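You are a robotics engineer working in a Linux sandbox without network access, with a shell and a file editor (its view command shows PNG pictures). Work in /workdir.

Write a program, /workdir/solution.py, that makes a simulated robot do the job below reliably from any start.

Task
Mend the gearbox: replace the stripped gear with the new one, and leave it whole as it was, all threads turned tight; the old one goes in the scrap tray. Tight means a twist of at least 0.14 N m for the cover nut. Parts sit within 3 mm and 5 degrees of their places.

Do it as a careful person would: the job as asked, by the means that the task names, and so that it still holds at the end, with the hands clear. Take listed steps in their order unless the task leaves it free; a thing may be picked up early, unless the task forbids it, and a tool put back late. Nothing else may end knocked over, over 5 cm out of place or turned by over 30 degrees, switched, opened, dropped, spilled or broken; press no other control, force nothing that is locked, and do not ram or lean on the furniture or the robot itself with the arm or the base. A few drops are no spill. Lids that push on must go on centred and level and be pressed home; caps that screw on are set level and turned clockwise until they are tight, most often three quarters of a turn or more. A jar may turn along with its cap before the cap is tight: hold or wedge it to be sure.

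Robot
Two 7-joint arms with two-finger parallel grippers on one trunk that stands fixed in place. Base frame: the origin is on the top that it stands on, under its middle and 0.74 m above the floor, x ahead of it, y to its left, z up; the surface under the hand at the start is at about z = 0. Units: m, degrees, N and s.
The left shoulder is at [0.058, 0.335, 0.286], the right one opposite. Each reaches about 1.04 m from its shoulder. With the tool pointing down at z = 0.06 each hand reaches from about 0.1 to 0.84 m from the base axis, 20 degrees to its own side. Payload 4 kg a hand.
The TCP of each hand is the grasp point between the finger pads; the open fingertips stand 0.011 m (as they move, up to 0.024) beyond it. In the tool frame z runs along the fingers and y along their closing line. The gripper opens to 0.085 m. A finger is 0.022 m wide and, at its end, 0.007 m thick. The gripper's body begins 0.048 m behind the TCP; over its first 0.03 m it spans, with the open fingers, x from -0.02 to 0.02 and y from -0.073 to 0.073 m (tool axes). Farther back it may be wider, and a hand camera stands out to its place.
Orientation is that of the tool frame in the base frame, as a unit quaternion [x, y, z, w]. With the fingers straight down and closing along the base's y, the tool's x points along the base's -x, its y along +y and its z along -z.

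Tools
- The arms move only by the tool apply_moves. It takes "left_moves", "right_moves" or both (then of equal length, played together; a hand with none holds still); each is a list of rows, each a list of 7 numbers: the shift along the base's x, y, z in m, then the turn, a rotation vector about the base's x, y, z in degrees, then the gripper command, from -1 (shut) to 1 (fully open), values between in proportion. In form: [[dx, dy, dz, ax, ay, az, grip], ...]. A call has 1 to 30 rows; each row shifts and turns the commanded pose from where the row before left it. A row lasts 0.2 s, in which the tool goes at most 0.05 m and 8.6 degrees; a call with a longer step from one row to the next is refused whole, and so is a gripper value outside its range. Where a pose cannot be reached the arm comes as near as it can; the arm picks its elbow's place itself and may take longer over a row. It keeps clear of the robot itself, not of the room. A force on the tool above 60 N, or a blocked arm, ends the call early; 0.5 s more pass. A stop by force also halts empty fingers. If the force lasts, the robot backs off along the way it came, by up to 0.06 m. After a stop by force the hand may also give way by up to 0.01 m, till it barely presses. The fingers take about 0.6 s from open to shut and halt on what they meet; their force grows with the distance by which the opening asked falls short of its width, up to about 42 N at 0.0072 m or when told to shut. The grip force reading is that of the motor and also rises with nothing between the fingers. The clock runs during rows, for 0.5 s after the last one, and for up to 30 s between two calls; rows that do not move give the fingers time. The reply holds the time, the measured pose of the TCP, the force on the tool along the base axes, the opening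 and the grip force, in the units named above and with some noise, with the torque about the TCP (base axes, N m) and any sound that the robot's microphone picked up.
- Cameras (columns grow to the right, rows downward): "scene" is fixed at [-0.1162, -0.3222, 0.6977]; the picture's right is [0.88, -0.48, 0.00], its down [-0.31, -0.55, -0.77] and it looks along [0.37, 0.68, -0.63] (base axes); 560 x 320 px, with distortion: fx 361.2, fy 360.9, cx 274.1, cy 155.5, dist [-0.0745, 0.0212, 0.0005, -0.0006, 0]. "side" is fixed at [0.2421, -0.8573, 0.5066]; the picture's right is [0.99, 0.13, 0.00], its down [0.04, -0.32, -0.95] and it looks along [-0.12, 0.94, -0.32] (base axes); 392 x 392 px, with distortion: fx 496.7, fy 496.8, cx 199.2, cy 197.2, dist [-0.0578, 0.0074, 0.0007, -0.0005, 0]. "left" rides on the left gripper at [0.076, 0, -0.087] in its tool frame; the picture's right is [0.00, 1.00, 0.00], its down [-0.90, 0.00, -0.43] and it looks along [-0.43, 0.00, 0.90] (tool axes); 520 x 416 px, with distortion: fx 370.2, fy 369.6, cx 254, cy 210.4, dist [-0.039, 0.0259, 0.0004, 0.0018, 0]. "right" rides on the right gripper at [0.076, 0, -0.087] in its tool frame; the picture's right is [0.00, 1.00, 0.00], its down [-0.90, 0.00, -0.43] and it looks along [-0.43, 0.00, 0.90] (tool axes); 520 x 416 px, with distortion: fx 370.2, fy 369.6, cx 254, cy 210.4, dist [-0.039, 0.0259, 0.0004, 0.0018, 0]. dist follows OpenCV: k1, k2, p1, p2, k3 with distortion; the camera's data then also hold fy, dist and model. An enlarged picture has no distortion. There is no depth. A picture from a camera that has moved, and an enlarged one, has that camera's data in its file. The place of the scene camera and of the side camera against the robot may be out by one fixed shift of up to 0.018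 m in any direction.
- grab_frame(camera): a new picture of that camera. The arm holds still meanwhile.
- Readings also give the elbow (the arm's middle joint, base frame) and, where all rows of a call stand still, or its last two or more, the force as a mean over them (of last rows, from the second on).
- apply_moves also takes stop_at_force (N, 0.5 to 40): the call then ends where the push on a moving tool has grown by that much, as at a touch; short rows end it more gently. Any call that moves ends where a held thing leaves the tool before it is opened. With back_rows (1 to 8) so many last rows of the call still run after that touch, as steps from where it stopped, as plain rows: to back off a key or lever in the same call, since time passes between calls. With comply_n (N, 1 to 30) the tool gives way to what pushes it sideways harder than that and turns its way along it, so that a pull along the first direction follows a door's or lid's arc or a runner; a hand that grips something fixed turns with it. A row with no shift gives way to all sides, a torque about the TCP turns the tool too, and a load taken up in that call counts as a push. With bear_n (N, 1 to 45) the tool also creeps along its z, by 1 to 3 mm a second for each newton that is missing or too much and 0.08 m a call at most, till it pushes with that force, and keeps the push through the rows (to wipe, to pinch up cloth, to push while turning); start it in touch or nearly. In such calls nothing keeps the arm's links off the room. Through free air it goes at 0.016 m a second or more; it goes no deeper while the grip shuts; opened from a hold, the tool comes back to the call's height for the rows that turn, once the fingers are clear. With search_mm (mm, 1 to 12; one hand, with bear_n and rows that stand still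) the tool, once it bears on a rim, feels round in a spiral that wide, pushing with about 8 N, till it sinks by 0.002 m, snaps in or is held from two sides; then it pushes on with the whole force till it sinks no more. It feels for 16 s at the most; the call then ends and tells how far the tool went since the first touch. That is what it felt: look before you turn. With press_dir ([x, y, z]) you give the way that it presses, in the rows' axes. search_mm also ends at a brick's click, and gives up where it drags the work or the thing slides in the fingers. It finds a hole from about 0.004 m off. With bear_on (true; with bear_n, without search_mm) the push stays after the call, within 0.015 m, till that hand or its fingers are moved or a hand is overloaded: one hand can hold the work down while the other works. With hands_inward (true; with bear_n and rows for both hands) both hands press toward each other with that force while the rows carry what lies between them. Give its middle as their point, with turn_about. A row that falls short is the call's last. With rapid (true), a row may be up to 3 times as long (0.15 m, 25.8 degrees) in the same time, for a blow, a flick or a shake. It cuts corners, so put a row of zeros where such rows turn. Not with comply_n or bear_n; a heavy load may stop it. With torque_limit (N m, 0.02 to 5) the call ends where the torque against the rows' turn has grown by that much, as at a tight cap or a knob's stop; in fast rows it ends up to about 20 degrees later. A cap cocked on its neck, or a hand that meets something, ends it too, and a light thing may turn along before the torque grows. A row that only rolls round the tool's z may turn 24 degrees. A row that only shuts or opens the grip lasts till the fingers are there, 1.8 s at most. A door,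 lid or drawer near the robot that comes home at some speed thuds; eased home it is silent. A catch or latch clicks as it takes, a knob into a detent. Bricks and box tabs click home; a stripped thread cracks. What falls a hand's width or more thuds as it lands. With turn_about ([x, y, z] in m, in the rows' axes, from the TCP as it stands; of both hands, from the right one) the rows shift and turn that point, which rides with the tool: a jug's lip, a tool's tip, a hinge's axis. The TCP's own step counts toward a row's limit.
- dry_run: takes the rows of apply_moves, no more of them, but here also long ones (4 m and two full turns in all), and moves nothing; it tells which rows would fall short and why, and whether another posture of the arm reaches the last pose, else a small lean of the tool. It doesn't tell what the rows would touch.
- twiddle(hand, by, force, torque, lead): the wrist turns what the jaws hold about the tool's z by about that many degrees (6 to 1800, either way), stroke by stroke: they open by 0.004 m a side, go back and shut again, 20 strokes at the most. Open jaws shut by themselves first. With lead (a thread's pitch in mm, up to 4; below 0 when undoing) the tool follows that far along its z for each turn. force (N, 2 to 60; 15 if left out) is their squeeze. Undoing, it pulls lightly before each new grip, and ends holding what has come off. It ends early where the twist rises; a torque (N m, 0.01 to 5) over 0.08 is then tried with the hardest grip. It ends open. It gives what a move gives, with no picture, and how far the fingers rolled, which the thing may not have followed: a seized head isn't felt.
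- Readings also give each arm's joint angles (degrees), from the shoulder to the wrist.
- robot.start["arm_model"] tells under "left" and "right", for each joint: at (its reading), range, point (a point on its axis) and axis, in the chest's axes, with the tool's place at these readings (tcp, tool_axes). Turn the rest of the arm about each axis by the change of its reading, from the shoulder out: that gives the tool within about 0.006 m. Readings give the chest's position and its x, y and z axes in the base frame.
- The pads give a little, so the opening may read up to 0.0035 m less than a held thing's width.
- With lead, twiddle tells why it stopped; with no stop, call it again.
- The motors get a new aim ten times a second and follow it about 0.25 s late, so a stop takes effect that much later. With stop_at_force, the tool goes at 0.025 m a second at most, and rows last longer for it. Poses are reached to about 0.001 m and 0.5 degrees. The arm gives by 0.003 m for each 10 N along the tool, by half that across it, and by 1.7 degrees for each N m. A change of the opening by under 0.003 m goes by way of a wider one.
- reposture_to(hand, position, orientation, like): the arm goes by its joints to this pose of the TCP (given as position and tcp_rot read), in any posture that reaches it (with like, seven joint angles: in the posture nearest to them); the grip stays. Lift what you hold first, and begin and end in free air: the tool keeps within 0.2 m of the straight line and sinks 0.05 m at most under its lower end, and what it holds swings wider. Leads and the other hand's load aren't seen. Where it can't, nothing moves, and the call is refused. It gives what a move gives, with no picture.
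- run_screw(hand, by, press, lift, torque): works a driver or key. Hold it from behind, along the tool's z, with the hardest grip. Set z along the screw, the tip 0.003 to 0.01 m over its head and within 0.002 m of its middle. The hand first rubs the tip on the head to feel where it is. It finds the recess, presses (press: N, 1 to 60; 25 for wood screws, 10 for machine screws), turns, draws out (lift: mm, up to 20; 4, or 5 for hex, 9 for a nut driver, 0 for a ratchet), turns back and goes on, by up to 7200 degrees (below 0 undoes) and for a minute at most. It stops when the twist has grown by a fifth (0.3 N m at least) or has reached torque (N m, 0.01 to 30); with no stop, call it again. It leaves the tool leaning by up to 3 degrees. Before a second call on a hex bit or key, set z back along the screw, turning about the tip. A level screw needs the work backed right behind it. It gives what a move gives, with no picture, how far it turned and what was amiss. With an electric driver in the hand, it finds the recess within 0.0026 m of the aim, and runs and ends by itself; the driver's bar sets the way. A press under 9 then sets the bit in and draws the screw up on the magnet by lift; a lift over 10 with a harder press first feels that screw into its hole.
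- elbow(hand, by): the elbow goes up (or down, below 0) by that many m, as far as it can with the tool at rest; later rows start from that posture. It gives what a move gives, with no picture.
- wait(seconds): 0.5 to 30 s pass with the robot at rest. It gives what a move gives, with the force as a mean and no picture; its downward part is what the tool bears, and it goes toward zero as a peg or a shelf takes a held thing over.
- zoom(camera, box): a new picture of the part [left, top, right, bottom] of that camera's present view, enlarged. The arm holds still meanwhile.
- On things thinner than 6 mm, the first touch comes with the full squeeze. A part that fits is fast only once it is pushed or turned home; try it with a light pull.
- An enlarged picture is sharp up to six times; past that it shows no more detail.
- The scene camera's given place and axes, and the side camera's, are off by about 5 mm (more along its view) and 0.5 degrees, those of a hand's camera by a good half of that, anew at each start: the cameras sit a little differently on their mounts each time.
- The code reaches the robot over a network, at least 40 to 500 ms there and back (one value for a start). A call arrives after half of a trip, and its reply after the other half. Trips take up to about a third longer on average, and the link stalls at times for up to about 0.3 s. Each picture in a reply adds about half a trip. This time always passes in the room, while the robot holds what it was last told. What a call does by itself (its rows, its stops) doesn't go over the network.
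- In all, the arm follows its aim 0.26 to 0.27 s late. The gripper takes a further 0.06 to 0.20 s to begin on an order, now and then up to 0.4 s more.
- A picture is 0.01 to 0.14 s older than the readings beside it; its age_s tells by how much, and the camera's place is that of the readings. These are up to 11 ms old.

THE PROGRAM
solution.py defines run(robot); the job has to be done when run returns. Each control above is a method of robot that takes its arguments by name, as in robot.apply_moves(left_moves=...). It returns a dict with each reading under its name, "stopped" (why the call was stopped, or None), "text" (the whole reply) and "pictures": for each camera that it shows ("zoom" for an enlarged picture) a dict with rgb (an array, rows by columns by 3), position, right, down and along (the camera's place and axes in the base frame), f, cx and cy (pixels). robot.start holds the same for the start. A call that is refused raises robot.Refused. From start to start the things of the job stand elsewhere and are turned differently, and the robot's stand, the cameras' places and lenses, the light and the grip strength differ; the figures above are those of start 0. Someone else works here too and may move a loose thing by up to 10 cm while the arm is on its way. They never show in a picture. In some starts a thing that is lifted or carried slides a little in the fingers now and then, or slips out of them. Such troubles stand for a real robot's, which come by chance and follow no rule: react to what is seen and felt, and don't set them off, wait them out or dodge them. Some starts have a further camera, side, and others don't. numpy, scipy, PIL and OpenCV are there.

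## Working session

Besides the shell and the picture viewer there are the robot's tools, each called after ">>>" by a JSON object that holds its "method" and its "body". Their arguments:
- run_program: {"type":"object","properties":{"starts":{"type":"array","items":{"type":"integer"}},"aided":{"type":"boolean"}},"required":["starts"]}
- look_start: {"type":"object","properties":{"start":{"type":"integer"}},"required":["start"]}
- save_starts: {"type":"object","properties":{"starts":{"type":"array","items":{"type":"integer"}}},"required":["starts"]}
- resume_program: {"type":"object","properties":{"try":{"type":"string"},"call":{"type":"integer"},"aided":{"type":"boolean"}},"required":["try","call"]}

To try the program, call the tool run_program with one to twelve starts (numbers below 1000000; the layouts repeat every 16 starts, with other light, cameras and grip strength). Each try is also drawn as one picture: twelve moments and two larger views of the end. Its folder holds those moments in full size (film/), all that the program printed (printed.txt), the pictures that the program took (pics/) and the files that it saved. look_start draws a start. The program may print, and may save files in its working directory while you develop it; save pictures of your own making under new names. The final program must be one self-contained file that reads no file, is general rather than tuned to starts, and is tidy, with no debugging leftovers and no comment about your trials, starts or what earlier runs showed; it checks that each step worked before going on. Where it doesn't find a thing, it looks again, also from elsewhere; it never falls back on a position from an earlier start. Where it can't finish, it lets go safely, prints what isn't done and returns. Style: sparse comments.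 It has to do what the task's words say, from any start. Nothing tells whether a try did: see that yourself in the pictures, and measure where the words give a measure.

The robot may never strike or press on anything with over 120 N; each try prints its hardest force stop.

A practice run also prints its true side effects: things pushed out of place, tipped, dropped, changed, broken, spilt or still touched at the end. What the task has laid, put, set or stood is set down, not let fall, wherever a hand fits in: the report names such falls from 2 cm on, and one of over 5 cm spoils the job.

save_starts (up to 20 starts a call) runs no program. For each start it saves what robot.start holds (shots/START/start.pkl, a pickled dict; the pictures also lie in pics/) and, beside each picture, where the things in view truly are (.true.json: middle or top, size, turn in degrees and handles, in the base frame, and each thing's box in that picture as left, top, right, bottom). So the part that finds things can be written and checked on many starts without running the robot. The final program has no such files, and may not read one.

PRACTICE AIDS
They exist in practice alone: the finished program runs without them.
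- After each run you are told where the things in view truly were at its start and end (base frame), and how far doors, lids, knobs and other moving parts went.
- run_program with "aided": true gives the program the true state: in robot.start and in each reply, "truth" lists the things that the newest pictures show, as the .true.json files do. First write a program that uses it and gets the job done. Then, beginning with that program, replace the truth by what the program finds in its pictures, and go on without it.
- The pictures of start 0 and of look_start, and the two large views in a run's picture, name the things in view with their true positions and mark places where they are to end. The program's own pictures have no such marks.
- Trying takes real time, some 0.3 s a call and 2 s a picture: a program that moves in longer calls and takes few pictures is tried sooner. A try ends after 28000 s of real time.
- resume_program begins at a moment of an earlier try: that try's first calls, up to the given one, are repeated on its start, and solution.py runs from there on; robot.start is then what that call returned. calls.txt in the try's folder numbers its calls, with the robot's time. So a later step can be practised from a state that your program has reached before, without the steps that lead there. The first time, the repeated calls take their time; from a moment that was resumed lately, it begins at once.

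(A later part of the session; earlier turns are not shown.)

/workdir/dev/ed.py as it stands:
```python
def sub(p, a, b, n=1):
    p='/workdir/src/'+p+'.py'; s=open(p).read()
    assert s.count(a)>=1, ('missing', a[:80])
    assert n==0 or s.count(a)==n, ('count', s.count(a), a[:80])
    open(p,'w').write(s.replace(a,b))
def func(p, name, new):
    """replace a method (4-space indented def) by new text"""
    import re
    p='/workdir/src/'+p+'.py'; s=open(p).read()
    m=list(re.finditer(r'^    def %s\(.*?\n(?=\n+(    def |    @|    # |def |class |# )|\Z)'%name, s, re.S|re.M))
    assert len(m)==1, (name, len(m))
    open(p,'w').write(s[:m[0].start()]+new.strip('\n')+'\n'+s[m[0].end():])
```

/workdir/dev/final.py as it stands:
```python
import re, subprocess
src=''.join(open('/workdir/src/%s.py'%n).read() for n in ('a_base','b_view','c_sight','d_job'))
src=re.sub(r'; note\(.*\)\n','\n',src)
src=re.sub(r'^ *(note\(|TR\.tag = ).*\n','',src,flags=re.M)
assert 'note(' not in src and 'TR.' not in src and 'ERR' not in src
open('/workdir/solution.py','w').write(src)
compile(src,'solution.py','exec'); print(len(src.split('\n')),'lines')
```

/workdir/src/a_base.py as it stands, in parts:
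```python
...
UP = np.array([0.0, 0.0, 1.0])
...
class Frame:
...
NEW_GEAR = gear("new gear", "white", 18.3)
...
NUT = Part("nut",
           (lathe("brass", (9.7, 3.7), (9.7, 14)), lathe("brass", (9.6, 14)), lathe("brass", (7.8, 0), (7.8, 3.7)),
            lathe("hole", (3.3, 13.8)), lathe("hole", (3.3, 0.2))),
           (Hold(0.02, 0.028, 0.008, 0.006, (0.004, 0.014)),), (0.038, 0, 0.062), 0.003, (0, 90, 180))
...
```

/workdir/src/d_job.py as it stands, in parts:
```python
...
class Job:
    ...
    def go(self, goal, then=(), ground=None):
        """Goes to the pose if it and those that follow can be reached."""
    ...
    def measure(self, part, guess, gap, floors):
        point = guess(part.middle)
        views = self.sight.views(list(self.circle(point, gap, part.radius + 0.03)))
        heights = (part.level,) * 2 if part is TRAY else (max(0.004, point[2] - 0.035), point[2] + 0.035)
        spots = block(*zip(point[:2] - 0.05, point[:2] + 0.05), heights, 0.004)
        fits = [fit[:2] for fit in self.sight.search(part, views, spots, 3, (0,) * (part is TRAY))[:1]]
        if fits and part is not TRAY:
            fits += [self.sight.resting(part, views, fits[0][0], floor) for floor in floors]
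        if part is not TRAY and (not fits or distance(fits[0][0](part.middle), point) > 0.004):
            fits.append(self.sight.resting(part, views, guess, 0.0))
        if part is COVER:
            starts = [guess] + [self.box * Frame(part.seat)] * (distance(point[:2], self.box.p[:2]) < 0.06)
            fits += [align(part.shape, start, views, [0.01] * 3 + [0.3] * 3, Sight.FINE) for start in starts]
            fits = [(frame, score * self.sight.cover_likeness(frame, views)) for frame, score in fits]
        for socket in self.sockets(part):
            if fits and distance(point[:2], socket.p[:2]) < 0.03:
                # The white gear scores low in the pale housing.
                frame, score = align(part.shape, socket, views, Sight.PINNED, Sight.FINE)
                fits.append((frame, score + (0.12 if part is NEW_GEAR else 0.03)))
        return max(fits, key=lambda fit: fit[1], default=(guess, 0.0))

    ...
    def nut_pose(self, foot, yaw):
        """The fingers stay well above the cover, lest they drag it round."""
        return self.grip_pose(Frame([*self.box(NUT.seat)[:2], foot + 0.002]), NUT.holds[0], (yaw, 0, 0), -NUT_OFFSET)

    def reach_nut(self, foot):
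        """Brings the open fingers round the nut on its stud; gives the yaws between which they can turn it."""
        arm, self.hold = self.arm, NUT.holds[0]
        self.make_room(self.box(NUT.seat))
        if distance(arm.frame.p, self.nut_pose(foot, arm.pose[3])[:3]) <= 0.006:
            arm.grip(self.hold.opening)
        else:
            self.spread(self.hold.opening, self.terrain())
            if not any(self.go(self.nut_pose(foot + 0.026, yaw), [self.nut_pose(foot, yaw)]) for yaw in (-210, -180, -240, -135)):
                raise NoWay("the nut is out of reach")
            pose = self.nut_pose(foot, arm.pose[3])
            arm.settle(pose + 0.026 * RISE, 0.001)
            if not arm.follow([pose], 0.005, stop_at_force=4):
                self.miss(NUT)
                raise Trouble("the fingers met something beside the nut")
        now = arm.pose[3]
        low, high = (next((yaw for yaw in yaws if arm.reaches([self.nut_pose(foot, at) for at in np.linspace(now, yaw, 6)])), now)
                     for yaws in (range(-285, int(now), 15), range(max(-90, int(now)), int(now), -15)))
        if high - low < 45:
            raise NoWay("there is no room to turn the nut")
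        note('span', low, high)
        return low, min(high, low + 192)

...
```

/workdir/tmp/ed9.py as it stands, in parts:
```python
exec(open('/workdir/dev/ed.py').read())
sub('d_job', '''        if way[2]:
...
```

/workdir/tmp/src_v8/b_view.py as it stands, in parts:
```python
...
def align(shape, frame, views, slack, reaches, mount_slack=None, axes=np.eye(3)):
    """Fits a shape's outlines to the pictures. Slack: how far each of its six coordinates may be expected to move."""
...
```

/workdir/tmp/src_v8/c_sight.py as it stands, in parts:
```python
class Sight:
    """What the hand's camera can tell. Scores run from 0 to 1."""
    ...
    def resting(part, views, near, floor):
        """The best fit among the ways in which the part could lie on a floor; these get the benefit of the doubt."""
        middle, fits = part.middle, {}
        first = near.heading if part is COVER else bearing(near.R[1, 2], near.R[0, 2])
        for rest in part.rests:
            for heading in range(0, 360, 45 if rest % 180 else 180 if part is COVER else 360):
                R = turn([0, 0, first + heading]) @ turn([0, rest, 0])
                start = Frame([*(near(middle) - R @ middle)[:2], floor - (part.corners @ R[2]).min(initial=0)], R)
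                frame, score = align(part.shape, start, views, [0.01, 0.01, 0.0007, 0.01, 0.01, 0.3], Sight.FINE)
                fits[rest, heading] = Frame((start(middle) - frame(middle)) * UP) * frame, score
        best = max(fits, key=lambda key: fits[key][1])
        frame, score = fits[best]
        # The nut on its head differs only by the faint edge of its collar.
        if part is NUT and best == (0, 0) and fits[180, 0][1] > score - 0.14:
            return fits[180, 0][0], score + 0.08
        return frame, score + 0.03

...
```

```bash
cd /workdir; sed -n 36,50p runs/067_start119/log.txt | cut -c1-260; echo;  sed -n 36,50p runs/067_start113/log.txt | cut -c1-260; echo; sed -n 36,50p runs/067_start114/log.txt | cut -c1-260; grep -l "met something beside" runs/*/log.txt runs/*/printed.txt
```

```text
36 app1 t44.9 [161.1 191.0 139.5] y-270.1 l0.1 F[-0.4, -0.1, 0.6] M[0.01, -0.03, 0.0] w85.2 g0  E[1, -4, 59] 
37 pic box
# calibrated 5 0.6578 [0.1595, 0.1893, -0.0] 89.9461 [0.0009, 0.0037, 0.0064, 0.0017, -0.0011, 0.0015]
# chart scrap tray [('0.47 0.59', 'err [-0.2, 0.0, -0.5] t0/0'), ('0.47 0.59', 'err [-0.2, 0.0, -0.5] t0/0')]
# chart new gear [('0.36 0.68', 'err [-1.0, -0.1, 0.0] t0/0'), ('0.14 0.52', 'err [213.8, 14.9, 0.0] t0/0')]
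# == unscrew
38 app1 t48.7 [161.6 191.5 139.3] y-269.9 l-0.1 F[0.1, -0.1, -0.5] M[-0.02, -0.01, -0.01] w27.7 g0  E[1, -4, 59] 
39 dry ok
40 app9 t51.6 [162.1 227.0 115.2] y-210.0 l-0.3 F[0.4, 0.0, -0.4] M[0.0, 0.01, 0.0] w27.7 g0  E[6, -3, 58] 
41 app1 t52.5 [161.8 227.1 116.9] y-210.1 l-0.3 F[-0.3, 0.4, -0.6] M[-0.03, 0.0, -0.01] w27.7 g0  E[6, -3, 58] 
42 app6 t54.7 [160.8 224.6 93.1] y-210.1 l0.2 F[0.6, -0.5, 0.5] M[0.0, -0.02, 0.01] w27.7 g0 stop=4 E[6, -2, 57] stopped in row 6 (right hand): the force on the tool changed by as much as was asked; the commanded pose now lies on the row's line, as far along a
# TROUBLE the fingers met something beside the nut
43 app1 t55.8 [160.7 224.5 93.1] y-210.1 l0.3 F[0.2, 0.1, 0.0] M[-0.01, 0.0, 0.0] w35.4 g0  E[6, -2, 57] 
44 app8 t58.0 [161.1 225.0 127.8] y-210.1 l0.2 F[-0.1, -0.1, -0.2] M[0.02, -0.04, -0.02] w35.4 g0 stop=10 E[6, -3, 58] 
# == find nut

36 app2 t57.3 [160.6 188.6 139.6] y-270.2 l0.1 F[0.2, 0.6, 0.0] M[0.0, -0.01, 0.0] w85.3 g0  E[2, -5, 60] 
37 pic box
# calibrated 5 0.6076 [0.16, 0.1894, -0.0] 89.7459 [-0.0005, 0.0017, -0.0016, 0.0029, 0.0008, 0.0044]
# chart scrap tray [('0.50 0.59', 'err [0.9, 0.3, -0.5] t0/0'), ('0.50 0.58', 'err [0.9, 0.3, -0.5] t0/0')]
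# chart new gear [('0.36 0.63', 'err [0.2, -1.4, 0.0] t0/0'), ('0.14 0.46', 'err [72.6, -185.0, 0.0] t0/0')]
# == unscrew
38 app1 t61.7 [160.5 188.6 140.0] y-270.0 l0.0 F[-0.3, -0.1, 0.0] M[0.0, 0.03, 0.02] w28.3 g0  E[3, -5, 60] 
39 dry ok
40 app9 t65.1 [163.0 227.7 116.3] y-210.1 l0.0 F[0.2, 0.9, -0.6] M[0.01, -0.03, 0.0] w28.3 g0  E[8, -3, 58] 
41 app1 t66.2 [161.2 226.7 116.5] y-210.1 l0.1 F[-0.4, -0.5, 0.1] M[0.0, 0.02, 0.01] w28.3 g0  E[7, -3, 58] 
42 app6 t68.9 [162.6 226.0 91.2] y-210.1 l0.1 F[0.7, 0.8, -0.3] M[-0.01, -0.02, -0.01] w28.3 g0 stop=4 E[7, -2, 57] stopped in row 6 (right hand): the force on the tool changed by as much as was asked; the commanded pose now lies on the row's line, as far alon
# TROUBLE the fingers met something beside the nut
43 app1 t70.3 [162.2 225.6 92.5] y-210.1 l0.1 F[0.8, 0.6, 2.3] M[-0.03, 0.0, -0.01] w36.5 g0  E[8, -2, 57] 
44 app8 t72.8 [162.7 225.6 127.3] y-210.1 l0.2 F[0.0, 0.3, 0.0] M[0.01, 0.02, 0.0] w36.7 g0 stop=10 E[7, -3, 59] 
# == find nut

36 app2 t41.6 [160.8 191.6 140.5] y-270.3 l-0.0 F[0.0, -0.3, 0.2] M[-0.02, 0.01, 0.01] w85.2 g0  E[4, -6, 61] 
37 pic box
# calibrated 5 0.6596 [0.1595, 0.1895, -0.0] 90.0335 [0.0015, 0.0022, 0.0029, -0.0009, -0.0, -0.0004]
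# chart scrap tray [('0.52 0.63', 'err [-1.3, -0.9, -0.5] t0/0'), ('0.52 0.63', 'err [-1.3, -0.9, -0.5] t0/0')]
# chart new gear [('0.36 0.68', 'err [-0.8, -0.8, 0.0] t0/0'), ('0.15 0.53', 'err [68.7, -47.9, 0.0] t0/0')]
# == unscrew
38 app1 t45.0 [160.9 191.4 140.2] y-270.2 l-0.0 F[0.1, -0.3, 0.4] M[0.01, -0.02, -0.03] w27.4 g0  E[4, -6, 61] 
39 dry ok
40 app9 t47.6 [160.9 226.5 116.5] y-210.0 l0.1 F[-0.8, 1.6, -0.7] M[-0.05, 0.03, 0.0] w27.4 g0  E[9, -3, 58] 
41 app6 t49.4 [161.1 226.7 88.8] y-210.0 l-0.1 F[0.6, 0.1, 0.0] M[0.0, 0.01, -0.01] w27.4 g0 stop=4 E[9, -2, 57] 
42 dry ok
43 dry ok
# span -285 -90
44 app10 t52.2 [158.5 225.4 91.2] y-284.8 l-0.2 F[0.7, 0.3, 0.3] M[0.02, 0.02, -0.01] w27.4 g0  E[3, -2, 56] 
45 app1 t53.2 [159.0 225.2 91.3] y-284.8 l-0.1 F[0.9, -0.4, 0.1] M[0.01, -0.01, 0.05] w20.1 g25  E[3, -1, 56] 
runs/066_start130/log.txt
runs/067_start113/log.txt
runs/067_start119/log.txt
runs/058_start130/printed.txt
```

```bash
cd /workdir; cat > tmp/e1.py <<'EOF'
exec(open('/workdir/dev/ed.py').read())
sub('d_job', '''            if not any(self.go(self.nut_pose(foot + 0.026, yaw), [self.nut_pose(foot, yaw)]) for yaw in (-210, -180, -240, -135)):
''', '''            yaws = (-270, -255, -90, -105, -240, -120, -180)
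            if not any(self.go(self.nut_pose(foot + 0.026, yaw), [self.nut_pose(foot, yaw)]) for yaw in yaws):
''')
sub('d_job', '''                # The white gear scores low in the pale housing.
                frame, score = align(part.shape, socket, views, Sight.PINNED, Sight.FINE)
                fits.append((frame, score + (0.12 if part is NEW_GEAR else 0.03)))
''', '''                # The white gear scores low in the pale housing, and the nut looks much the same on its head.
                frame, score = align(part.shape, socket, views, Sight.PINNED, Sight.FINE)
                fits.append((frame, score + (0.12 if part in (NEW_GEAR, NUT) else 0.03)))
''')
sub('c_sight', '''                fits[rest, heading] = Frame((start(middle) - frame(middle)) * UP) * frame, score
''', '''                sunk = (start(middle) - frame(middle))[2]
                fits[rest, heading] = Frame(sunk * UP) * frame, score * (1 if abs(sunk) < 0.0045 else 0.7)
''')
EOF
python3 tmp/e1.py; grep "^#" runs/067_start117/log.txt | cut -c1-170 | awk '/DROP/{c++} c>=1' | grep -v "lying\|veloc" | head -90
```

```text
# DROP cover share 0.12 [0.1606, 0.1604, 0.1138, -269.8375, -0.3244, -0.1616]
# TROUBLE the cover has slipped out
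# == find cover
# guesses [('0.39 0.53', 'err [0.4, -2.1, 1.2] t23/30'), ('0.40 0.52', 'err [0.4, -2.2, 1.3] t23/30'), ('0.45 0.43', 'err [0.6, -0.7, 2.8] t28/30'), ('0.33 0.46', 'err [0
# watch 0.29 err [-15.3, -48.1, -82.0] t0/30
# inspect cover 0.53 err [0.2, -0.3, 1.7] t32/30 
# == pick cover
# look cover 0.57 err [-0.2, -1.1, 1.3] t31/30
# held cover 0.58 err [0.1, -2.3, 1.3] t30/30 change [1.1, 0.1, 0.0]
# == seat cover
# == set down cover
# held cover 0.34 err [0.4, -0.3, 16.9] t1/36 change [-0.0, 0.0, 0.0]
# short 33.9896
# held cover 0.39 err [-0.0, 0.0, 16.9] t2/35 change [-0.0, 0.0, 0.0]
# TROUBLE the cover does not come down to the bench
# held cover 0.39 err [0.0, 0.0, 16.7] t4/35 change [-0.0, -0.0, 0.0]
# == set down cover
# held cover 0.29 err [0.6, 1.2, 14.1] t2/31 change [-0.0, -0.0, 1.8]
# short 27.9051
# held cover 0.32 err [0.9, 1.3, 15.8] t2/30 change [-0.0, -0.0, 0.0]
# TROUBLE the cover does not come down to the bench
# held cover 0.33 err [0.7, 1.7, 14.3] t1/30 change [-0.0, -0.0, 2.0]
# == set down cover
# TROUBLE there is no way to put the cover down
# held cover 0.27 err [0.4, 0.9, 13.9] t0/30 change [0.0, 0.0, 0.0]
# == find cover
# watch 0.73 err [-0.0, -0.6, 0.0] t0/0
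# inspect cover 0.74 err [0.0, -0.4, 0.0] t0/0 
# == pick cover
# look cover 0.08 err [81.4, 18.0, 1.1] t1/0
# TROUBLE the cover is not where it was
# == find cover
# watch 0.73 err [-0.3, -0.7, 0.0] t0/0
# inspect cover 0.74 err [-0.3, -0.5, 0.0] t0/0 
# == pick cover
# look cover 0.71 err [-0.5, -0.6, -0.0] t0/0
# held cover 0.72 err [0.6, -0.6, 0.0] t1/0 change [0.4, 0.2, 0.0]
# == seat cover
# TROUBLE the cover has slipped out
# == find cover
# watch 0.71 err [-0.8, -0.2, -4.0] t1/6
# inspect cover 0.72 err [-0.7, -0.8, -4.0] t3/6 
# == pick cover
# TROUBLE the cover had to be drawn into the open
# == find cover
# watch 0.74 err [0.4, -0.2, 0.0] t0/0
# inspect cover 0.72 err [0.4, -0.5, 0.0] t1/0 
# == pick cover
# TROUBLE the cover had to be drawn into the open
# == find cover
# watch 0.72 err [0.3, 0.2, 0.0] t0/0
# inspect cover 0.72 err [0.4, -0.4, 0.0] t0/0 
# == pick cover
# look cover 0.65 err [0.3, -0.6, -0.0] t0/0
# held cover 0.61 err [-0.3, -1.0, -0.0] t1/0 change [0.6, 0.0, 0.0]
# == seat cover
# held cover 0.64 err [-0.0, -1.0, -0.2] t1/1 change [-0.0, 0.1, 0.0]
# short 7.0536
# held cover 0.65 err [-0.3, -1.4, -0.3] t0/1 change [0.1, 0.1, 0.0]
# short 0.8757
# look cover 0.61 err [-0.3, -0.2, -0.0] t0/0
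# RESULT cover True
```

```bash
cd /workdir; python3 dev/final.py; python3 dev/unused.py; awk 'length>130' solution.py | wc -l; wc -l solution.py; grep -n "note(\|TR\.\|ERR(" solution.py | head; cp solution.py tmp/clean_v3.py; rm -rf tmp/src_v8; cp -r src tmp/src_v8
```

```text
1961 lines
undefined? search {'FINE'}
longest 130 over120 0
0
1960 solution.py
```

>>> {"method": "run_program", "body": {"starts": [136,137,138,139,140,141,142,143,144,145,146,147]}}

```text
start 136: the program ran to its end; ended at 715 s after 381 calls; force stops 0; side effects: none; picture: runs/068_start136/film.png
truly, at the start (base frame, m): new gear middle [0.242, 0.301, 0.024], turned -83.0 degrees; clutch spindle middle [0.16, 0.173, 0.057], turned -90.0 degrees; gear cover middle [0.16, 0.19, 0.058], turned -90.0 degrees; cover nut middle [0.16, 0.228, 0.069], turned -90.0 degrees; stripped gear middle [0.16, 0.197, 0.046], turned -90.0 degrees; scrap tray top [0.175, 0.06, 0.004], turned 11.0 degrees; gearbox leaflet middle [0.384, 0.19, 0.133], turned -90.0 degrees; scrap tray middle [0.175, 0.06, 0.013], turned 11.0 degrees; former cheek middle [0.213, -0.192, 0.02], turned -88.0 degrees
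truly, at the end (base frame, m): new gear middle [0.16, 0.197, 0.046], turned -75.0 degrees; clutch spindle middle [0.16, 0.173, 0.057], turned -89.0 degrees; gear cover middle [0.16, 0.19, 0.058], turned -90.0 degrees; cover nut middle [0.16, 0.228, 0.069], turned -56.0 degrees; stripped gear middle [0.175, 0.06, 0.028], turned -90.0 degrees; scrap tray top [0.175, 0.06, 0.004], turned 11.0 degrees; scrap tray middle [0.175, 0.06, 0.013], turned 11.0 degrees; gear block middle [0.17, 0.335, 0.009], turned -90.0 degrees; gearbox leaflet middle [0.384, 0.19, 0.133], turned -90.0 degrees; former cheek middle [0.125, -0.192, 0.02], turned -90.0 degrees; former cheek middle [0.213, -0.192, 0.02], turned -88.0 degrees; cheek rest middle [0.125, -0.192, 0.009], turned -90.0 degrees; former cheek middle [0.037, -0.192, 0.02], turned -92.0 degrees
The nut was drawn tight in 6 strokes, the pads slipping at 0.15 N m.
The gearbox is mended.

start 137: the program ran to its end; ended at 848 s after 430 calls; force stops 0; side effects: none; picture: runs/068_start137/film.png
truly, at the start (base frame, m): new gear middle [0.041, 0.111, 0.024], turned -163.0 degrees; clutch spindle middle [0.16, 0.173, 0.057], turned -90.0 degrees; gear cover middle [0.16, 0.19, 0.058], turned -90.0 degrees; cover nut middle [0.16, 0.228, 0.069], turned -90.0 degrees; stripped gear middle [0.16, 0.197, 0.046], turned -90.0 degrees; scrap tray top [0.14, 0.022, 0.004], turned -74.0 degrees; gearbox leaflet middle [0.36, 0.202, 0.133], turned -92.0 degrees; scrap tray middle [0.14, 0.022, 0.013], turned -74.0 degrees; former cheek middle [0.213, -0.192, 0.02], turned -88.0 degrees; gear block middle [0.17, 0.335, 0.009], turned -90.0 degrees
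truly, at the end (base frame, m): new gear middle [0.16, 0.197, 0.046], turned -115.0 degrees; clutch spindle middle [0.16, 0.173, 0.057], turned -90.0 degrees; gear cover middle [0.16, 0.19, 0.058], turned -90.0 degrees; cover nut middle [0.16, 0.228, 0.069], turned -29.0 degrees; stripped gear middle [0.139, 0.023, 0.028], turned -90.0 degrees; scrap tray top [0.14, 0.022, 0.004], turned -74.0 degrees; gearbox leaflet middle [0.36, 0.202, 0.133], turned -92.0 degrees; gear block middle [0.17, 0.335, 0.009], turned -90.0 degrees; scrap tray middle [0.14, 0.022, 0.013], turned -74.0 degrees; former cheek middle [0.125, -0.192, 0.02], turned -90.0 degrees; former cheek middle [0.213, -0.192, 0.02], turned -88.0 degrees; cheek rest middle [0.125, -0.192, 0.009], turned -90.0 degrees
The nut was drawn tight in 17 strokes, the pads slipping at 0.07 N m.
The gearbox is mended.

start 138: the program ran to its end; ended at 701 s after 397 calls; force stops 0; side effects: none; picture: runs/068_start138/film.png
truly, at the start (base frame, m): new gear middle [0.064, 0.218, 0.024], turned -33.0 degrees; clutch spindle middle [0.16, 0.173, 0.057], turned -90.0 degrees; gear cover middle [0.16, 0.19, 0.058], turned -90.0 degrees; cover nut middle [0.16, 0.228, 0.069], turned -90.0 degrees; stripped gear middle [0.16, 0.197, 0.046], turned -90.0 degrees; scrap tray top [0.126, 0.012, 0.004], turned -117.0 degrees; gearbox leaflet middle [0.356, 0.119, 0.133], turned -91.0 degrees; scrap tray middle [0.126, 0.012, 0.013], turned -117.0 degrees; former cheek middle [0.213, -0.192, 0.02], turned -88.0 degrees
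truly, at the end (base frame, m): new gear middle [0.16, 0.197, 0.046], turned -56.0 degrees; clutch spindle middle [0.16, 0.173, 0.057], turned -105.0 degrees; gear cover middle [0.159, 0.191, 0.058], turned -90.0 degrees; cover nut middle [0.16, 0.228, 0.069], turned 30.0 degrees; stripped gear middle [0.127, 0.011, 0.028], turned -105.0 degrees; scrap tray top [0.126, 0.012, 0.004], turned -117.0 degrees; gearbox leaflet middle [0.356, 0.119, 0.133], turned -91.0 degrees; gear block middle [0.17, 0.335, 0.009], turned -90.0 degrees; scrap tray middle [0.126, 0.012, 0.013], turned -117.0 degrees; former cheek middle [0.125, -0.192, 0.02], turned -90.0 degrees; former cheek middle [0.213, -0.192, 0.02], turned -88.0 degrees; cheek rest middle [0.125, -0.192, 0.009], turned -90.0 degrees; former cheek middle [0.037, -0.192, 0.02], turned -92.0 degrees
No hold on the new gear.
The nut was drawn tight in 4 strokes, the pads slipping at 0.18 N m.
The gearbox is mended.

start 139: the program ran to its end; ended at 726 s after 394 calls; force stops 0; side effects: none; picture: runs/068_start139/film.png
truly, at the start (base frame, m): new gear middle [0.081, 0.05, 0.024], turned -161.0 degrees; clutch spindle middle [0.16, 0.173, 0.057], turned -90.0 degrees; gear cover middle [0.16, 0.19, 0.058], turned -90.0 degrees; cover nut middle [0.16, 0.228, 0.069], turned -90.0 degrees; stripped gear middle [0.16, 0.197, 0.046], turned -90.0 degrees; scrap tray top [0.196, 0.071, 0.004], turned -80.0 degrees; gearbox leaflet middle [0.362, 0.207, 0.133], turned -89.0 degrees; scrap tray middle [0.196, 0.071, 0.013], turned -80.0 degrees; former cheek middle [0.213, -0.192, 0.02], turned -88.0 degrees; gear block middle [0.17, 0.335, 0.009], turned -90.0 degrees
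truly, at the end (base frame, m): new gear middle [0.16, 0.197, 0.046], turned 130.0 degrees; clutch spindle middle [0.16, 0.173, 0.057], turned -104.0 degrees; gear cover middle [0.16, 0.19, 0.058], turned -90.0 degrees; cover nut middle [0.16, 0.228, 0.069], turned -29.0 degrees; stripped gear middle [0.196, 0.072, 0.028], turned -90.0 degrees; scrap tray top [0.196, 0.071, 0.004], turned -80.0 degrees; gearbox leaflet middle [0.362, 0.207, 0.133], turned -89.0 degrees; scrap tray middle [0.196, 0.071, 0.013], turned -80.0 degrees; gear block middle [0.17, 0.335, 0.009], turned -90.0 degrees; former cheek middle [0.125, -0.192, 0.02], turned -90.0 degrees; former cheek middle [0.213, -0.192, 0.02], turned -88.0 degrees; cheek rest middle [0.125, -0.192, 0.009], turned -90.0 degrees; former cheek middle [0.037, -0.192, 0.02], turned -92.0 degrees
The nut was drawn tight in 11 strokes, the pads slipping at 0.10 N m.
The gearbox is mended.

start 140: the program ran to its end; ended at 826 s after 381 calls; force stops 0; side effects: none; picture: runs/068_start140/film.png
truly, at the start (base frame, m): new gear middle [0.264, 0.421, 0.024], turned 65.0 degrees; clutch spindle middle [0.16, 0.173, 0.057], turned -90.0 degrees; gear cover middle [0.16, 0.19, 0.058], turned -90.0 degrees; cover nut middle [0.16, 0.228, 0.069], turned -90.0 degrees; stripped gear middle [0.16, 0.197, 0.046], turned -90.0 degrees; scrap tray top [0.189, 0.03, 0.004], turned -87.0 degrees; gearbox leaflet middle [0.354, 0.138, 0.133], turned -92.0 degrees; scrap tray middle [0.189, 0.03, 0.013], turned -87.0 degrees; gear block middle [0.17, 0.335, 0.009], turned -90.0 degrees
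truly, at the end (base frame, m): new gear middle [0.16, 0.197, 0.046], turned 90.0 degrees; clutch spindle middle [0.16, 0.173, 0.057], turned -75.0 degrees; gear cover middle [0.16, 0.19, 0.058], turned -90.0 degrees; cover nut middle [0.16, 0.228, 0.069], turned -24.0 degrees; stripped gear middle [0.189, 0.03, 0.028], turned -90.0 degrees; scrap tray top [0.189, 0.03, 0.004], turned -87.0 degrees; gearbox leaflet middle [0.354, 0.138, 0.133], turned -92.0 degrees; gear block middle [0.17, 0.335, 0.009], turned -90.0 degrees; scrap tray middle [0.189, 0.03, 0.013], turned -87.0 degrees; former cheek middle [0.125, -0.192, 0.02], turned -90.0 degrees; former cheek middle [0.213, -0.192, 0.02], turned -88.0 degrees; cheek rest middle [0.125, -0.192, 0.009], turned -90.0 degrees; former cheek middle [0.037, -0.192, 0.02], turned -92.0 degrees
The nut was drawn tight in 7 strokes, the pads slipping at 0.13 N m.
The gearbox is mended.

start 141: the program ran to its end; ended at 824 s after 451 calls; force stops 0; side effects: none; picture: runs/068_start141/film.png
truly, at the start (base frame, m): new gear middle [0.245, 0.164, 0.024], turned -144.0 degrees; clutch spindle middle [0.16, 0.173, 0.057], turned -90.0 degrees; gear cover middle [0.16, 0.19, 0.058], turned -90.0 degrees; cover nut middle [0.16, 0.228, 0.069], turned -90.0 degrees; scrap tray top [0.169, 0.017, 0.004], turned -91.0 degrees; gearbox leaflet middle [0.384, 0.19, 0.133], turned -90.0 degrees; scrap tray middle [0.169, 0.017, 0.013], turned -91.0 degrees; former cheek middle [0.213, -0.192, 0.02], turned -88.0 degrees
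truly, at the end (base frame, m): new gear middle [0.16, 0.197, 0.046], turned -134.0 degrees; clutch spindle middle [0.16, 0.173, 0.057], turned -90.0 degrees; gear cover middle [0.16, 0.19, 0.058], turned -90.0 degrees; cover nut middle [0.16, 0.228, 0.069], turned -28.0 degrees; stripped gear middle [0.169, 0.017, 0.028], turned -90.0 degrees; scrap tray top [0.169, 0.017, 0.004], turned -91.0 degrees; gear block middle [0.17, 0.335, 0.009], turned -90.0 degrees; gearbox leaflet middle [0.384, 0.19, 0.133], turned -90.0 degrees; scrap tray middle [0.169, 0.017, 0.013], turned -91.0 degrees; former cheek middle [0.125, -0.192, 0.02], turned -90.0 degrees; former cheek middle [0.213, -0.192, 0.02], turned -88.0 degrees; cheek rest middle [0.125, -0.192, 0.009], turned -90.0 degrees; former cheek middle [0.037, -0.192, 0.02], turned -92.0 degrees
The nut was drawn tight in 22 strokes, the pads slipping at 0.07 N m.
The gearbox is mended.

start 142: the program ran to its end; ended at 727 s after 414 calls; force stops 0; side effects: none; picture: runs/068_start142/film.png
truly, at the start (base frame, m): new gear middle [0.066, 0.245, 0.024], turned -143.0 degrees; clutch spindle middle [0.16, 0.173, 0.057], turned -90.0 degrees; gear cover middle [0.16, 0.19, 0.058], turned -90.0 degrees; cover nut middle [0.16, 0.228, 0.069], turned -90.0 degrees; scrap tray top [0.121, 0.0, 0.004], turned -64.0 degrees; gearbox leaflet middle [0.367, 0.194, 0.133], turned -88.0 degrees; scrap tray middle [0.121, 0.0, 0.013], turned -64.0 degrees; former cheek middle [0.213, -0.192, 0.02], turned -88.0 degrees
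truly, at the end (base frame, m): new gear middle [0.16, 0.197, 0.046], turned -128.0 degrees; clutch spindle middle [0.16, 0.173, 0.057], turned -104.0 degrees; gear cover middle [0.16, 0.19, 0.058], turned -90.0 degrees; cover nut middle [0.16, 0.228, 0.069], turned -26.0 degrees; stripped gear middle [0.122, 0.0, 0.028], turned -60.0 degrees; scrap tray top [0.121, 0.0, 0.004], turned -64.0 degrees; gearbox leaflet middle [0.367, 0.194, 0.133], turned -88.0 degrees; gear block middle [0.17, 0.335, 0.009], turned -90.0 degrees; scrap tray middle [0.121, 0.0, 0.013], turned -64.0 degrees; former cheek middle [0.125, -0.192, 0.02], turned -90.0 degrees; former cheek middle [0.213, -0.192, 0.02], turned -88.0 degrees; cheek rest middle [0.125, -0.192, 0.009], turned -90.0 degrees; former cheek middle [0.037, -0.192, 0.02], turned -92.0 degrees
The nut was drawn tight in 12 strokes, the pads slipping at 0.10 N m.
The gearbox is mended.

start 143: the program ran to its end; ended at 697 s after 350 calls; force stops 0; side effects: none; picture: runs/068_start143/film.png
truly, at the start (base frame, m): new gear middle [0.06, 0.141, 0.024], turned 34.0 degrees; clutch spindle middle [0.16, 0.173, 0.057], turned -90.0 degrees; gear cover middle [0.16, 0.19, 0.058], turned -90.0 degrees; cover nut middle [0.16, 0.228, 0.069], turned -90.0 degrees; stripped gear middle [0.16, 0.197, 0.046], turned -90.0 degrees; scrap tray top [0.13, 0.023, 0.004], turned -67.0 degrees; gearbox leaflet middle [0.362, 0.169, 0.133], turned -96.0 degrees; former cheek middle [0.213, -0.192, 0.02], turned -88.0 degrees; scrap tray middle [0.13, 0.023, 0.013], turned -67.0 degrees; gear block middle [0.17, 0.335, 0.009], turned -90.0 degrees
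truly, at the end (base frame, m): new gear middle [0.16, 0.197, 0.046], turned 38.0 degrees; clutch spindle middle [0.16, 0.173, 0.057], turned -93.0 degrees; gear cover middle [0.16, 0.191, 0.058], turned -90.0 degrees; cover nut middle [0.16, 0.228, 0.069], turned 39.0 degrees; stripped gear middle [0.13, 0.024, 0.028], turned -88.0 degrees; scrap tray top [0.13, 0.023, 0.004], turned -67.0 degrees; gearbox leaflet middle [0.362, 0.169, 0.133], turned -96.0 degrees; gear block middle [0.17, 0.335, 0.009], turned -90.0 degrees; scrap tray middle [0.13, 0.023, 0.013], turned -67.0 degrees; former cheek middle [0.125, -0.192, 0.02], turned -90.0 degrees; former cheek middle [0.213, -0.192, 0.02], turned -88.0 degrees; cheek rest middle [0.125, -0.192, 0.009], turned -90.0 degrees; former cheek middle [0.037, -0.192, 0.02], turned -92.0 degrees
The nut was drawn tight in 5 strokes, the pads slipping at 0.15 N m.
The gearbox is mended.

start 144: the program ran to its end; ended at 847 s after 469 calls; force stops 0; side effects: none; picture: runs/068_start144/film.png
truly, at the start (base frame, m): new gear middle [0.262, 0.419, 0.024], turned -95.0 degrees; clutch spindle middle [0.16, 0.173, 0.057], turned -90.0 degrees; gear cover middle [0.16, 0.19, 0.058], turned -90.0 degrees; cover nut middle [0.16, 0.228, 0.069], turned -90.0 degrees; stripped gear middle [0.16, 0.197, 0.046], turned -90.0 degrees; scrap tray top [0.177, 0.039, 0.004], turned -106.0 degrees; gearbox leaflet middle [0.391, 0.153, 0.133], turned -89.0 degrees; scrap tray middle [0.177, 0.039, 0.013], turned -106.0 degrees; former cheek middle [0.213, -0.192, 0.02], turned -88.0 degrees; gear block middle [0.17, 0.335, 0.009], turned -90.0 degrees; former cheek middle [0.125, -0.192, 0.02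], turned -90.0 degrees; cheek rest middle [0.125, -0.192, 0.009], turned -90.0 degrees
truly, at the end (base frame, m): new gear middle [0.16, 0.197, 0.046], turned -96.0 degrees; clutch spindle middle [0.16, 0.173, 0.057], turned -90.0 degrees; gear cover middle [0.16, 0.191, 0.058], turned -90.0 degrees; cover nut middle [0.16, 0.228, 0.069], turned -25.0 degrees; stripped gear middle [0.178, 0.041, 0.028], turned -91.0 degrees; scrap tray top [0.177, 0.039, 0.004], turned -106.0 degrees; scrap tray middle [0.177, 0.039, 0.013], turned -106.0 degrees; gearbox leaflet middle [0.391, 0.153, 0.133], turned -89.0 degrees; former cheek middle [0.125, -0.192, 0.02], turned -90.0 degrees; former cheek middle [0.213, -0.192, 0.02], turned -88.0 degrees; cheek rest middle [0.125, -0.192, 0.009], turned -90.0 degrees; former cheek middle [0.037, -0.192, 0.02], turned -92.0 degrees; gear block middle [0.17, 0.335, 0.009], turned -90.0 degrees
The cover has slipped out.
The nut was drawn tight in 3 strokes, the pads slipping at 0.18 N m.
The gearbox is mended.

start 145: the program ran to its end; ended at 802 s after 408 calls; force stops 0; side effects: none; picture: runs/068_start145/film.png
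truly, at the start (base frame, m): new gear middle [0.239, 0.323, 0.024], turned 78.0 degrees; clutch spindle middle [0.16, 0.173, 0.057], turned -90.0 degrees; gear cover middle [0.16, 0.19, 0.058], turned -90.0 degrees; cover nut middle [0.16, 0.228, 0.069], turned -90.0 degrees; stripped gear middle [0.16, 0.197, 0.046], turned -90.0 degrees; scrap tray top [0.011, 0.18, 0.004], turned 171.0 degrees; gearbox leaflet middle [0.39, 0.182, 0.133], turned -89.0 degrees; gear block middle [0.17, 0.335, 0.009], turned -90.0 degrees; former cheek middle [0.213, -0.192, 0.02], turned -88.0 degrees
truly, at the end (base frame, m): new gear middle [0.16, 0.197, 0.046], turned 93.0 degrees; clutch spindle middle [0.16, 0.172, 0.057], turned -90.0 degrees; gear cover middle [0.16, 0.19, 0.058], turned -90.0 degrees; cover nut middle [0.16, 0.228, 0.069], turned 34.0 degrees; stripped gear middle [0.011, 0.18, 0.028], turned -90.0 degrees; scrap tray top [0.011, 0.18, 0.004], turned 171.0 degrees; gear block middle [0.17, 0.335, 0.009], turned -90.0 degrees; scrap tray middle [0.011, 0.18, 0.013], turned 171.0 degrees; gearbox leaflet middle [0.39, 0.182, 0.133], turned -89.0 degrees; former cheek middle [0.125, -0.192, 0.02], turned -90.0 degrees; former cheek middle [0.213, -0.192, 0.02], turned -88.0 degrees; cheek rest middle [0.125, -0.192, 0.009], turned -90.0 degrees
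The nut was drawn tight in 14 strokes, the pads slipping at 0.10 N m.
The gearbox is mended.

start 146: the program ran to its end; ended at 657 s after 385 calls; force stops 0; side effects: none; picture: runs/068_start146/film.png
truly, at the start (base frame, m): new gear middle [0.241, 0.186, 0.024], turned 70.0 degrees; clutch spindle middle [0.16, 0.173, 0.057], turned -90.0 degrees; gear cover middle [0.16, 0.19, 0.058], turned -90.0 degrees; cover nut middle [0.16, 0.228, 0.069], turned -90.0 degrees; stripped gear middle [0.16, 0.197, 0.046], turned -90.0 degrees; scrap tray top [0.044, 0.172, 0.004], turned -12.0 degrees; gearbox leaflet middle [0.391, 0.178, 0.133], turned -90.0 degrees; former cheek middle [0.213, -0.192, 0.02], turned -88.0 degrees
truly, at the end (base frame, m): new gear middle [0.16, 0.197, 0.046], turned 78.0 degrees; clutch spindle middle [0.16, 0.172, 0.057], turned -90.0 degrees; gear cover middle [0.16, 0.189, 0.058], turned -90.0 degrees; cover nut middle [0.16, 0.228, 0.069], turned 37.0 degrees; stripped gear middle [0.044, 0.171, 0.028], turned -90.0 degrees; scrap tray top [0.044, 0.172, 0.004], turned -12.0 degrees; scrap tray middle [0.044, 0.172, 0.013], turned -12.0 degrees; gear block middle [0.17, 0.335, 0.009], turned -90.0 degrees; gearbox leaflet middle [0.391, 0.178, 0.133], turned -90.0 degrees; former cheek middle [0.213, -0.192, 0.02], turned -88.0 degrees; cheek rest middle [0.125, -0.192, 0.009], turned -90.0 degrees; former cheek middle [0.037, -0.192, 0.02], turned -92.0 degrees
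The nut was drawn tight in 8 strokes, the pads slipping at 0.11 N m.
The gearbox is mended.

start 147: the program ran to its end; ended at 727 s after 349 calls; force stops 0; side effects: none; picture: runs/068_start147/film.png
truly, at the start (base frame, m): new gear middle [0.238, 0.304, 0.024], turned 177.0 degrees; clutch spindle middle [0.16, 0.173, 0.057], turned -90.0 degrees; gear cover middle [0.16, 0.19, 0.058], turned -90.0 degrees; cover nut middle [0.16, 0.228, 0.069], turned -90.0 degrees; stripped gear middle [0.16, 0.197, 0.046], turned -90.0 degrees; scrap tray top [0.141, 0.032, 0.004], turned -103.0 degrees; gearbox leaflet middle [0.384, 0.193, 0.133], turned -89.0 degrees; scrap tray middle [0.141, 0.032, 0.013], turned -103.0 degrees; former cheek middle [0.213, -0.192, 0.02], turned -88.0 degrees; gear block middle [0.17, 0.335, 0.009], turned -90.0 degrees; former cheek middle [0.125, -0.192, 0.02], turned -90.0 degrees
truly, at the end (base frame, m): new gear middle [0.16, 0.197, 0.046], turned 177.0 degrees; clutch spindle middle [0.16, 0.173, 0.057], turned -90.0 degrees; gear cover middle [0.16, 0.19, 0.058], turned -90.0 degrees; cover nut middle [0.16, 0.228, 0.069], turned 35.0 degrees; stripped gear middle [0.141, 0.032, 0.028], turned -89.0 degrees; scrap tray top [0.141, 0.032, 0.004], turned -103.0 degrees; gear block middle [0.17, 0.335, 0.009], turned -90.0 degrees; gearbox leaflet middle [0.384, 0.193, 0.133], turned -89.0 degrees; scrap tray middle [0.141, 0.032, 0.013], turned -103.0 degrees; former cheek middle [0.125, -0.192, 0.02], turned -90.0 degrees; former cheek middle [0.213, -0.192, 0.02], turned -88.0 degrees; cheek rest middle [0.125, -0.192, 0.009], turned -90.0 degrees; former cheek middle [0.037, -0.192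, 0.02], turned -92.0 degrees
The nut was drawn tight in 3 strokes, the pads slipping at 0.25 N m.
The gearbox is mended.
```

```bash
cd /workdir; ls -lt dev | head -60; ls runs | awk -F_ '{print $1}' | uniq -c | tr '\n' ' '; grep -l "twiddle" dev/*.py tmp/*.py; ls *.md tmp/*.md notes* 2>/dev/null
```

```text
total 524
-rw-r--r-- 1 agent agent  3069 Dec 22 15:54 x11.py
-rw-r--r-- 1 agent agent   655 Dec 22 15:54 u14.py
-rw-r--r-- 1 agent agent  1237 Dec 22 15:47 u13.py
-rw-r--r-- 1 agent agent   346 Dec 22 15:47 u12.py
-rw-r--r-- 1 agent agent   319 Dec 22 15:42 y2.py
-rw-r--r-- 1 agent agent   911 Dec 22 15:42 u11.py
-rw-r--r-- 1 agent agent  5400 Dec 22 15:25 x3.py
-rw-r--r-- 1 agent agent  2400 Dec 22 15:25 res2.py
-rw-r--r-- 1 agent agent  1106 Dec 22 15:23 u10.py
-rw-r--r-- 1 agent agent  1433 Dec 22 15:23 st2.py
-rw-r--r-- 1 agent agent   567 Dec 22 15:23 u9.py
-rw-r--r-- 1 agent agent   740 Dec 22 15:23 gr.py
-rw-r--r-- 1 agent agent   875 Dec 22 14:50 u4.py
-rw-r--r-- 1 agent agent   926 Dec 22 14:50 u8.py
-rw-r--r-- 1 agent agent  1662 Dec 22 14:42 u7.py
-rw-r--r-- 1 agent agent  1838 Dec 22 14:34 u6.py
-rw-r--r-- 1 agent agent  1316 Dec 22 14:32 u5.py
-rw-r--r-- 1 agent agent   377 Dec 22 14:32 pq.py
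-rw-r--r-- 1 agent agent   611 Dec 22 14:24 y1.py
-rw-r--r-- 1 agent agent  1891 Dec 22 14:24 res.py
-rw-r--r-- 1 agent agent   900 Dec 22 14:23 u3.py
-rw-r--r-- 1 agent agent   289 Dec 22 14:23 u2.py
-rw-r--r-- 1 agent agent   884 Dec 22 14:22 u1.py
-rw-r--r-- 1 agent agent  2396 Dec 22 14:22 cl.py
-rw-r--r-- 1 agent agent   506 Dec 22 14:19 pp.py
-rw-r--r-- 1 agent agent   500 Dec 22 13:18 x10.py
-rw-r--r-- 1 agent agent  1165 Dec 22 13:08 x9.py
-rw-r--r-- 1 agent agent  1980 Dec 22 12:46 unused.py
-rw-r--r-- 1 agent agent  1860 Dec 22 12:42 t31.py
-rw-r--r-- 1 agent agent   715 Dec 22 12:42 t34.py
-rw-r--r-- 1 agent agent   731 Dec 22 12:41 t33.py
-rw-r--r-- 1 agent agent   781 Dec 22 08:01 t32.py
-rw-r--r-- 1 agent agent   742 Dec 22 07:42 t30.py
-rw-r--r-- 1 agent agent   531 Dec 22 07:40 t29.py
-rw-r--r-- 1 agent agent  1667 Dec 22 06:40 x8.py
-rw-r--r-- 1 agent agent  1662 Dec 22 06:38 t28.py
-rw-r--r-- 1 agent agent   892 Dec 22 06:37 t27.py
-rw-r--r-- 1 agent agent   400 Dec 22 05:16 final.py
-rw-r--r-- 1 agent agent  1681 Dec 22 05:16 t26.py
-rw-r--r-- 1 agent agent   981 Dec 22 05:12 t25.py
-rw-r--r-- 1 agent agent   356 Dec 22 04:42 x7.py
-rw-r--r-- 1 agent agent  1045 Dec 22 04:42 x2.py
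-rw-r--r-- 1 agent agent   566 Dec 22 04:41 t24.py
-rw-r--r-- 1 agent agent   538 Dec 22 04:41 t23.py
-rw-r--r-- 1 agent agent  1709 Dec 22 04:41 t22.py
-rwxr-xr-x 1 agent agent   675 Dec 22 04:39 lg2.sh
-rw-r--r-- 1 agent agent  1044 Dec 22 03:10 x6.py
-rw-r--r-- 1 agent agent  3764 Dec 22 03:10 trace.py
-rw-r--r-- 1 agent agent  1667 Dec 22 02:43 x5.py
-rw-r--r-- 1 agent agent   812 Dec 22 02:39 t21.py
-rw-r--r-- 1 agent agent  2015 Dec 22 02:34 t20.py
-rw-r--r-- 1 agent agent  1324 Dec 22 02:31 t18.py
-rw-r--r-- 1 agent agent  1251 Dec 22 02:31 off2.py
-rw-r--r-- 1 agent agent  1172 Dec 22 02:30 t19.py
-rw-r--r-- 1 agent agent   575 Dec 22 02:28 t18.sh
-rw-r--r-- 1 agent agent  1366 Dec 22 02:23 t17.py
-rw-r--r-- 1 agent agent  1145 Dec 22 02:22 t16.py
-rw-r--r-- 1 agent agent   655 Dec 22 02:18 creep.py
-rw-r--r-- 1 agent agent  1087 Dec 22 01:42 x4.py
      1 002       1 003       1 004       1 005       1 006       1 007       1 008       1 009       1 010       1 011       1 012       1 013       1 014       1 015       1 016       1 017       1 018       6 019       1 020       2 021       2 022       1 023       1 024       2 025       2 026       2 027       2 028      12 029       7 030       2 031      12 032       1 034      12 035       1 036       1 037       1 038       1 039      12 040       6 041       1 042       1 043       4 044       1 045      12 046      12 047       1 048       1 049      10 050       8 051       6 052      12 053       6 054      12 055       3 056       8 057      12 058       4 059       1 060       6 061       1 062       1 063       1 064       1 065      12 066      12 067      12 068 dev/e13.py
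dev/e15.py
dev/e3.py
dev/e4.py
```

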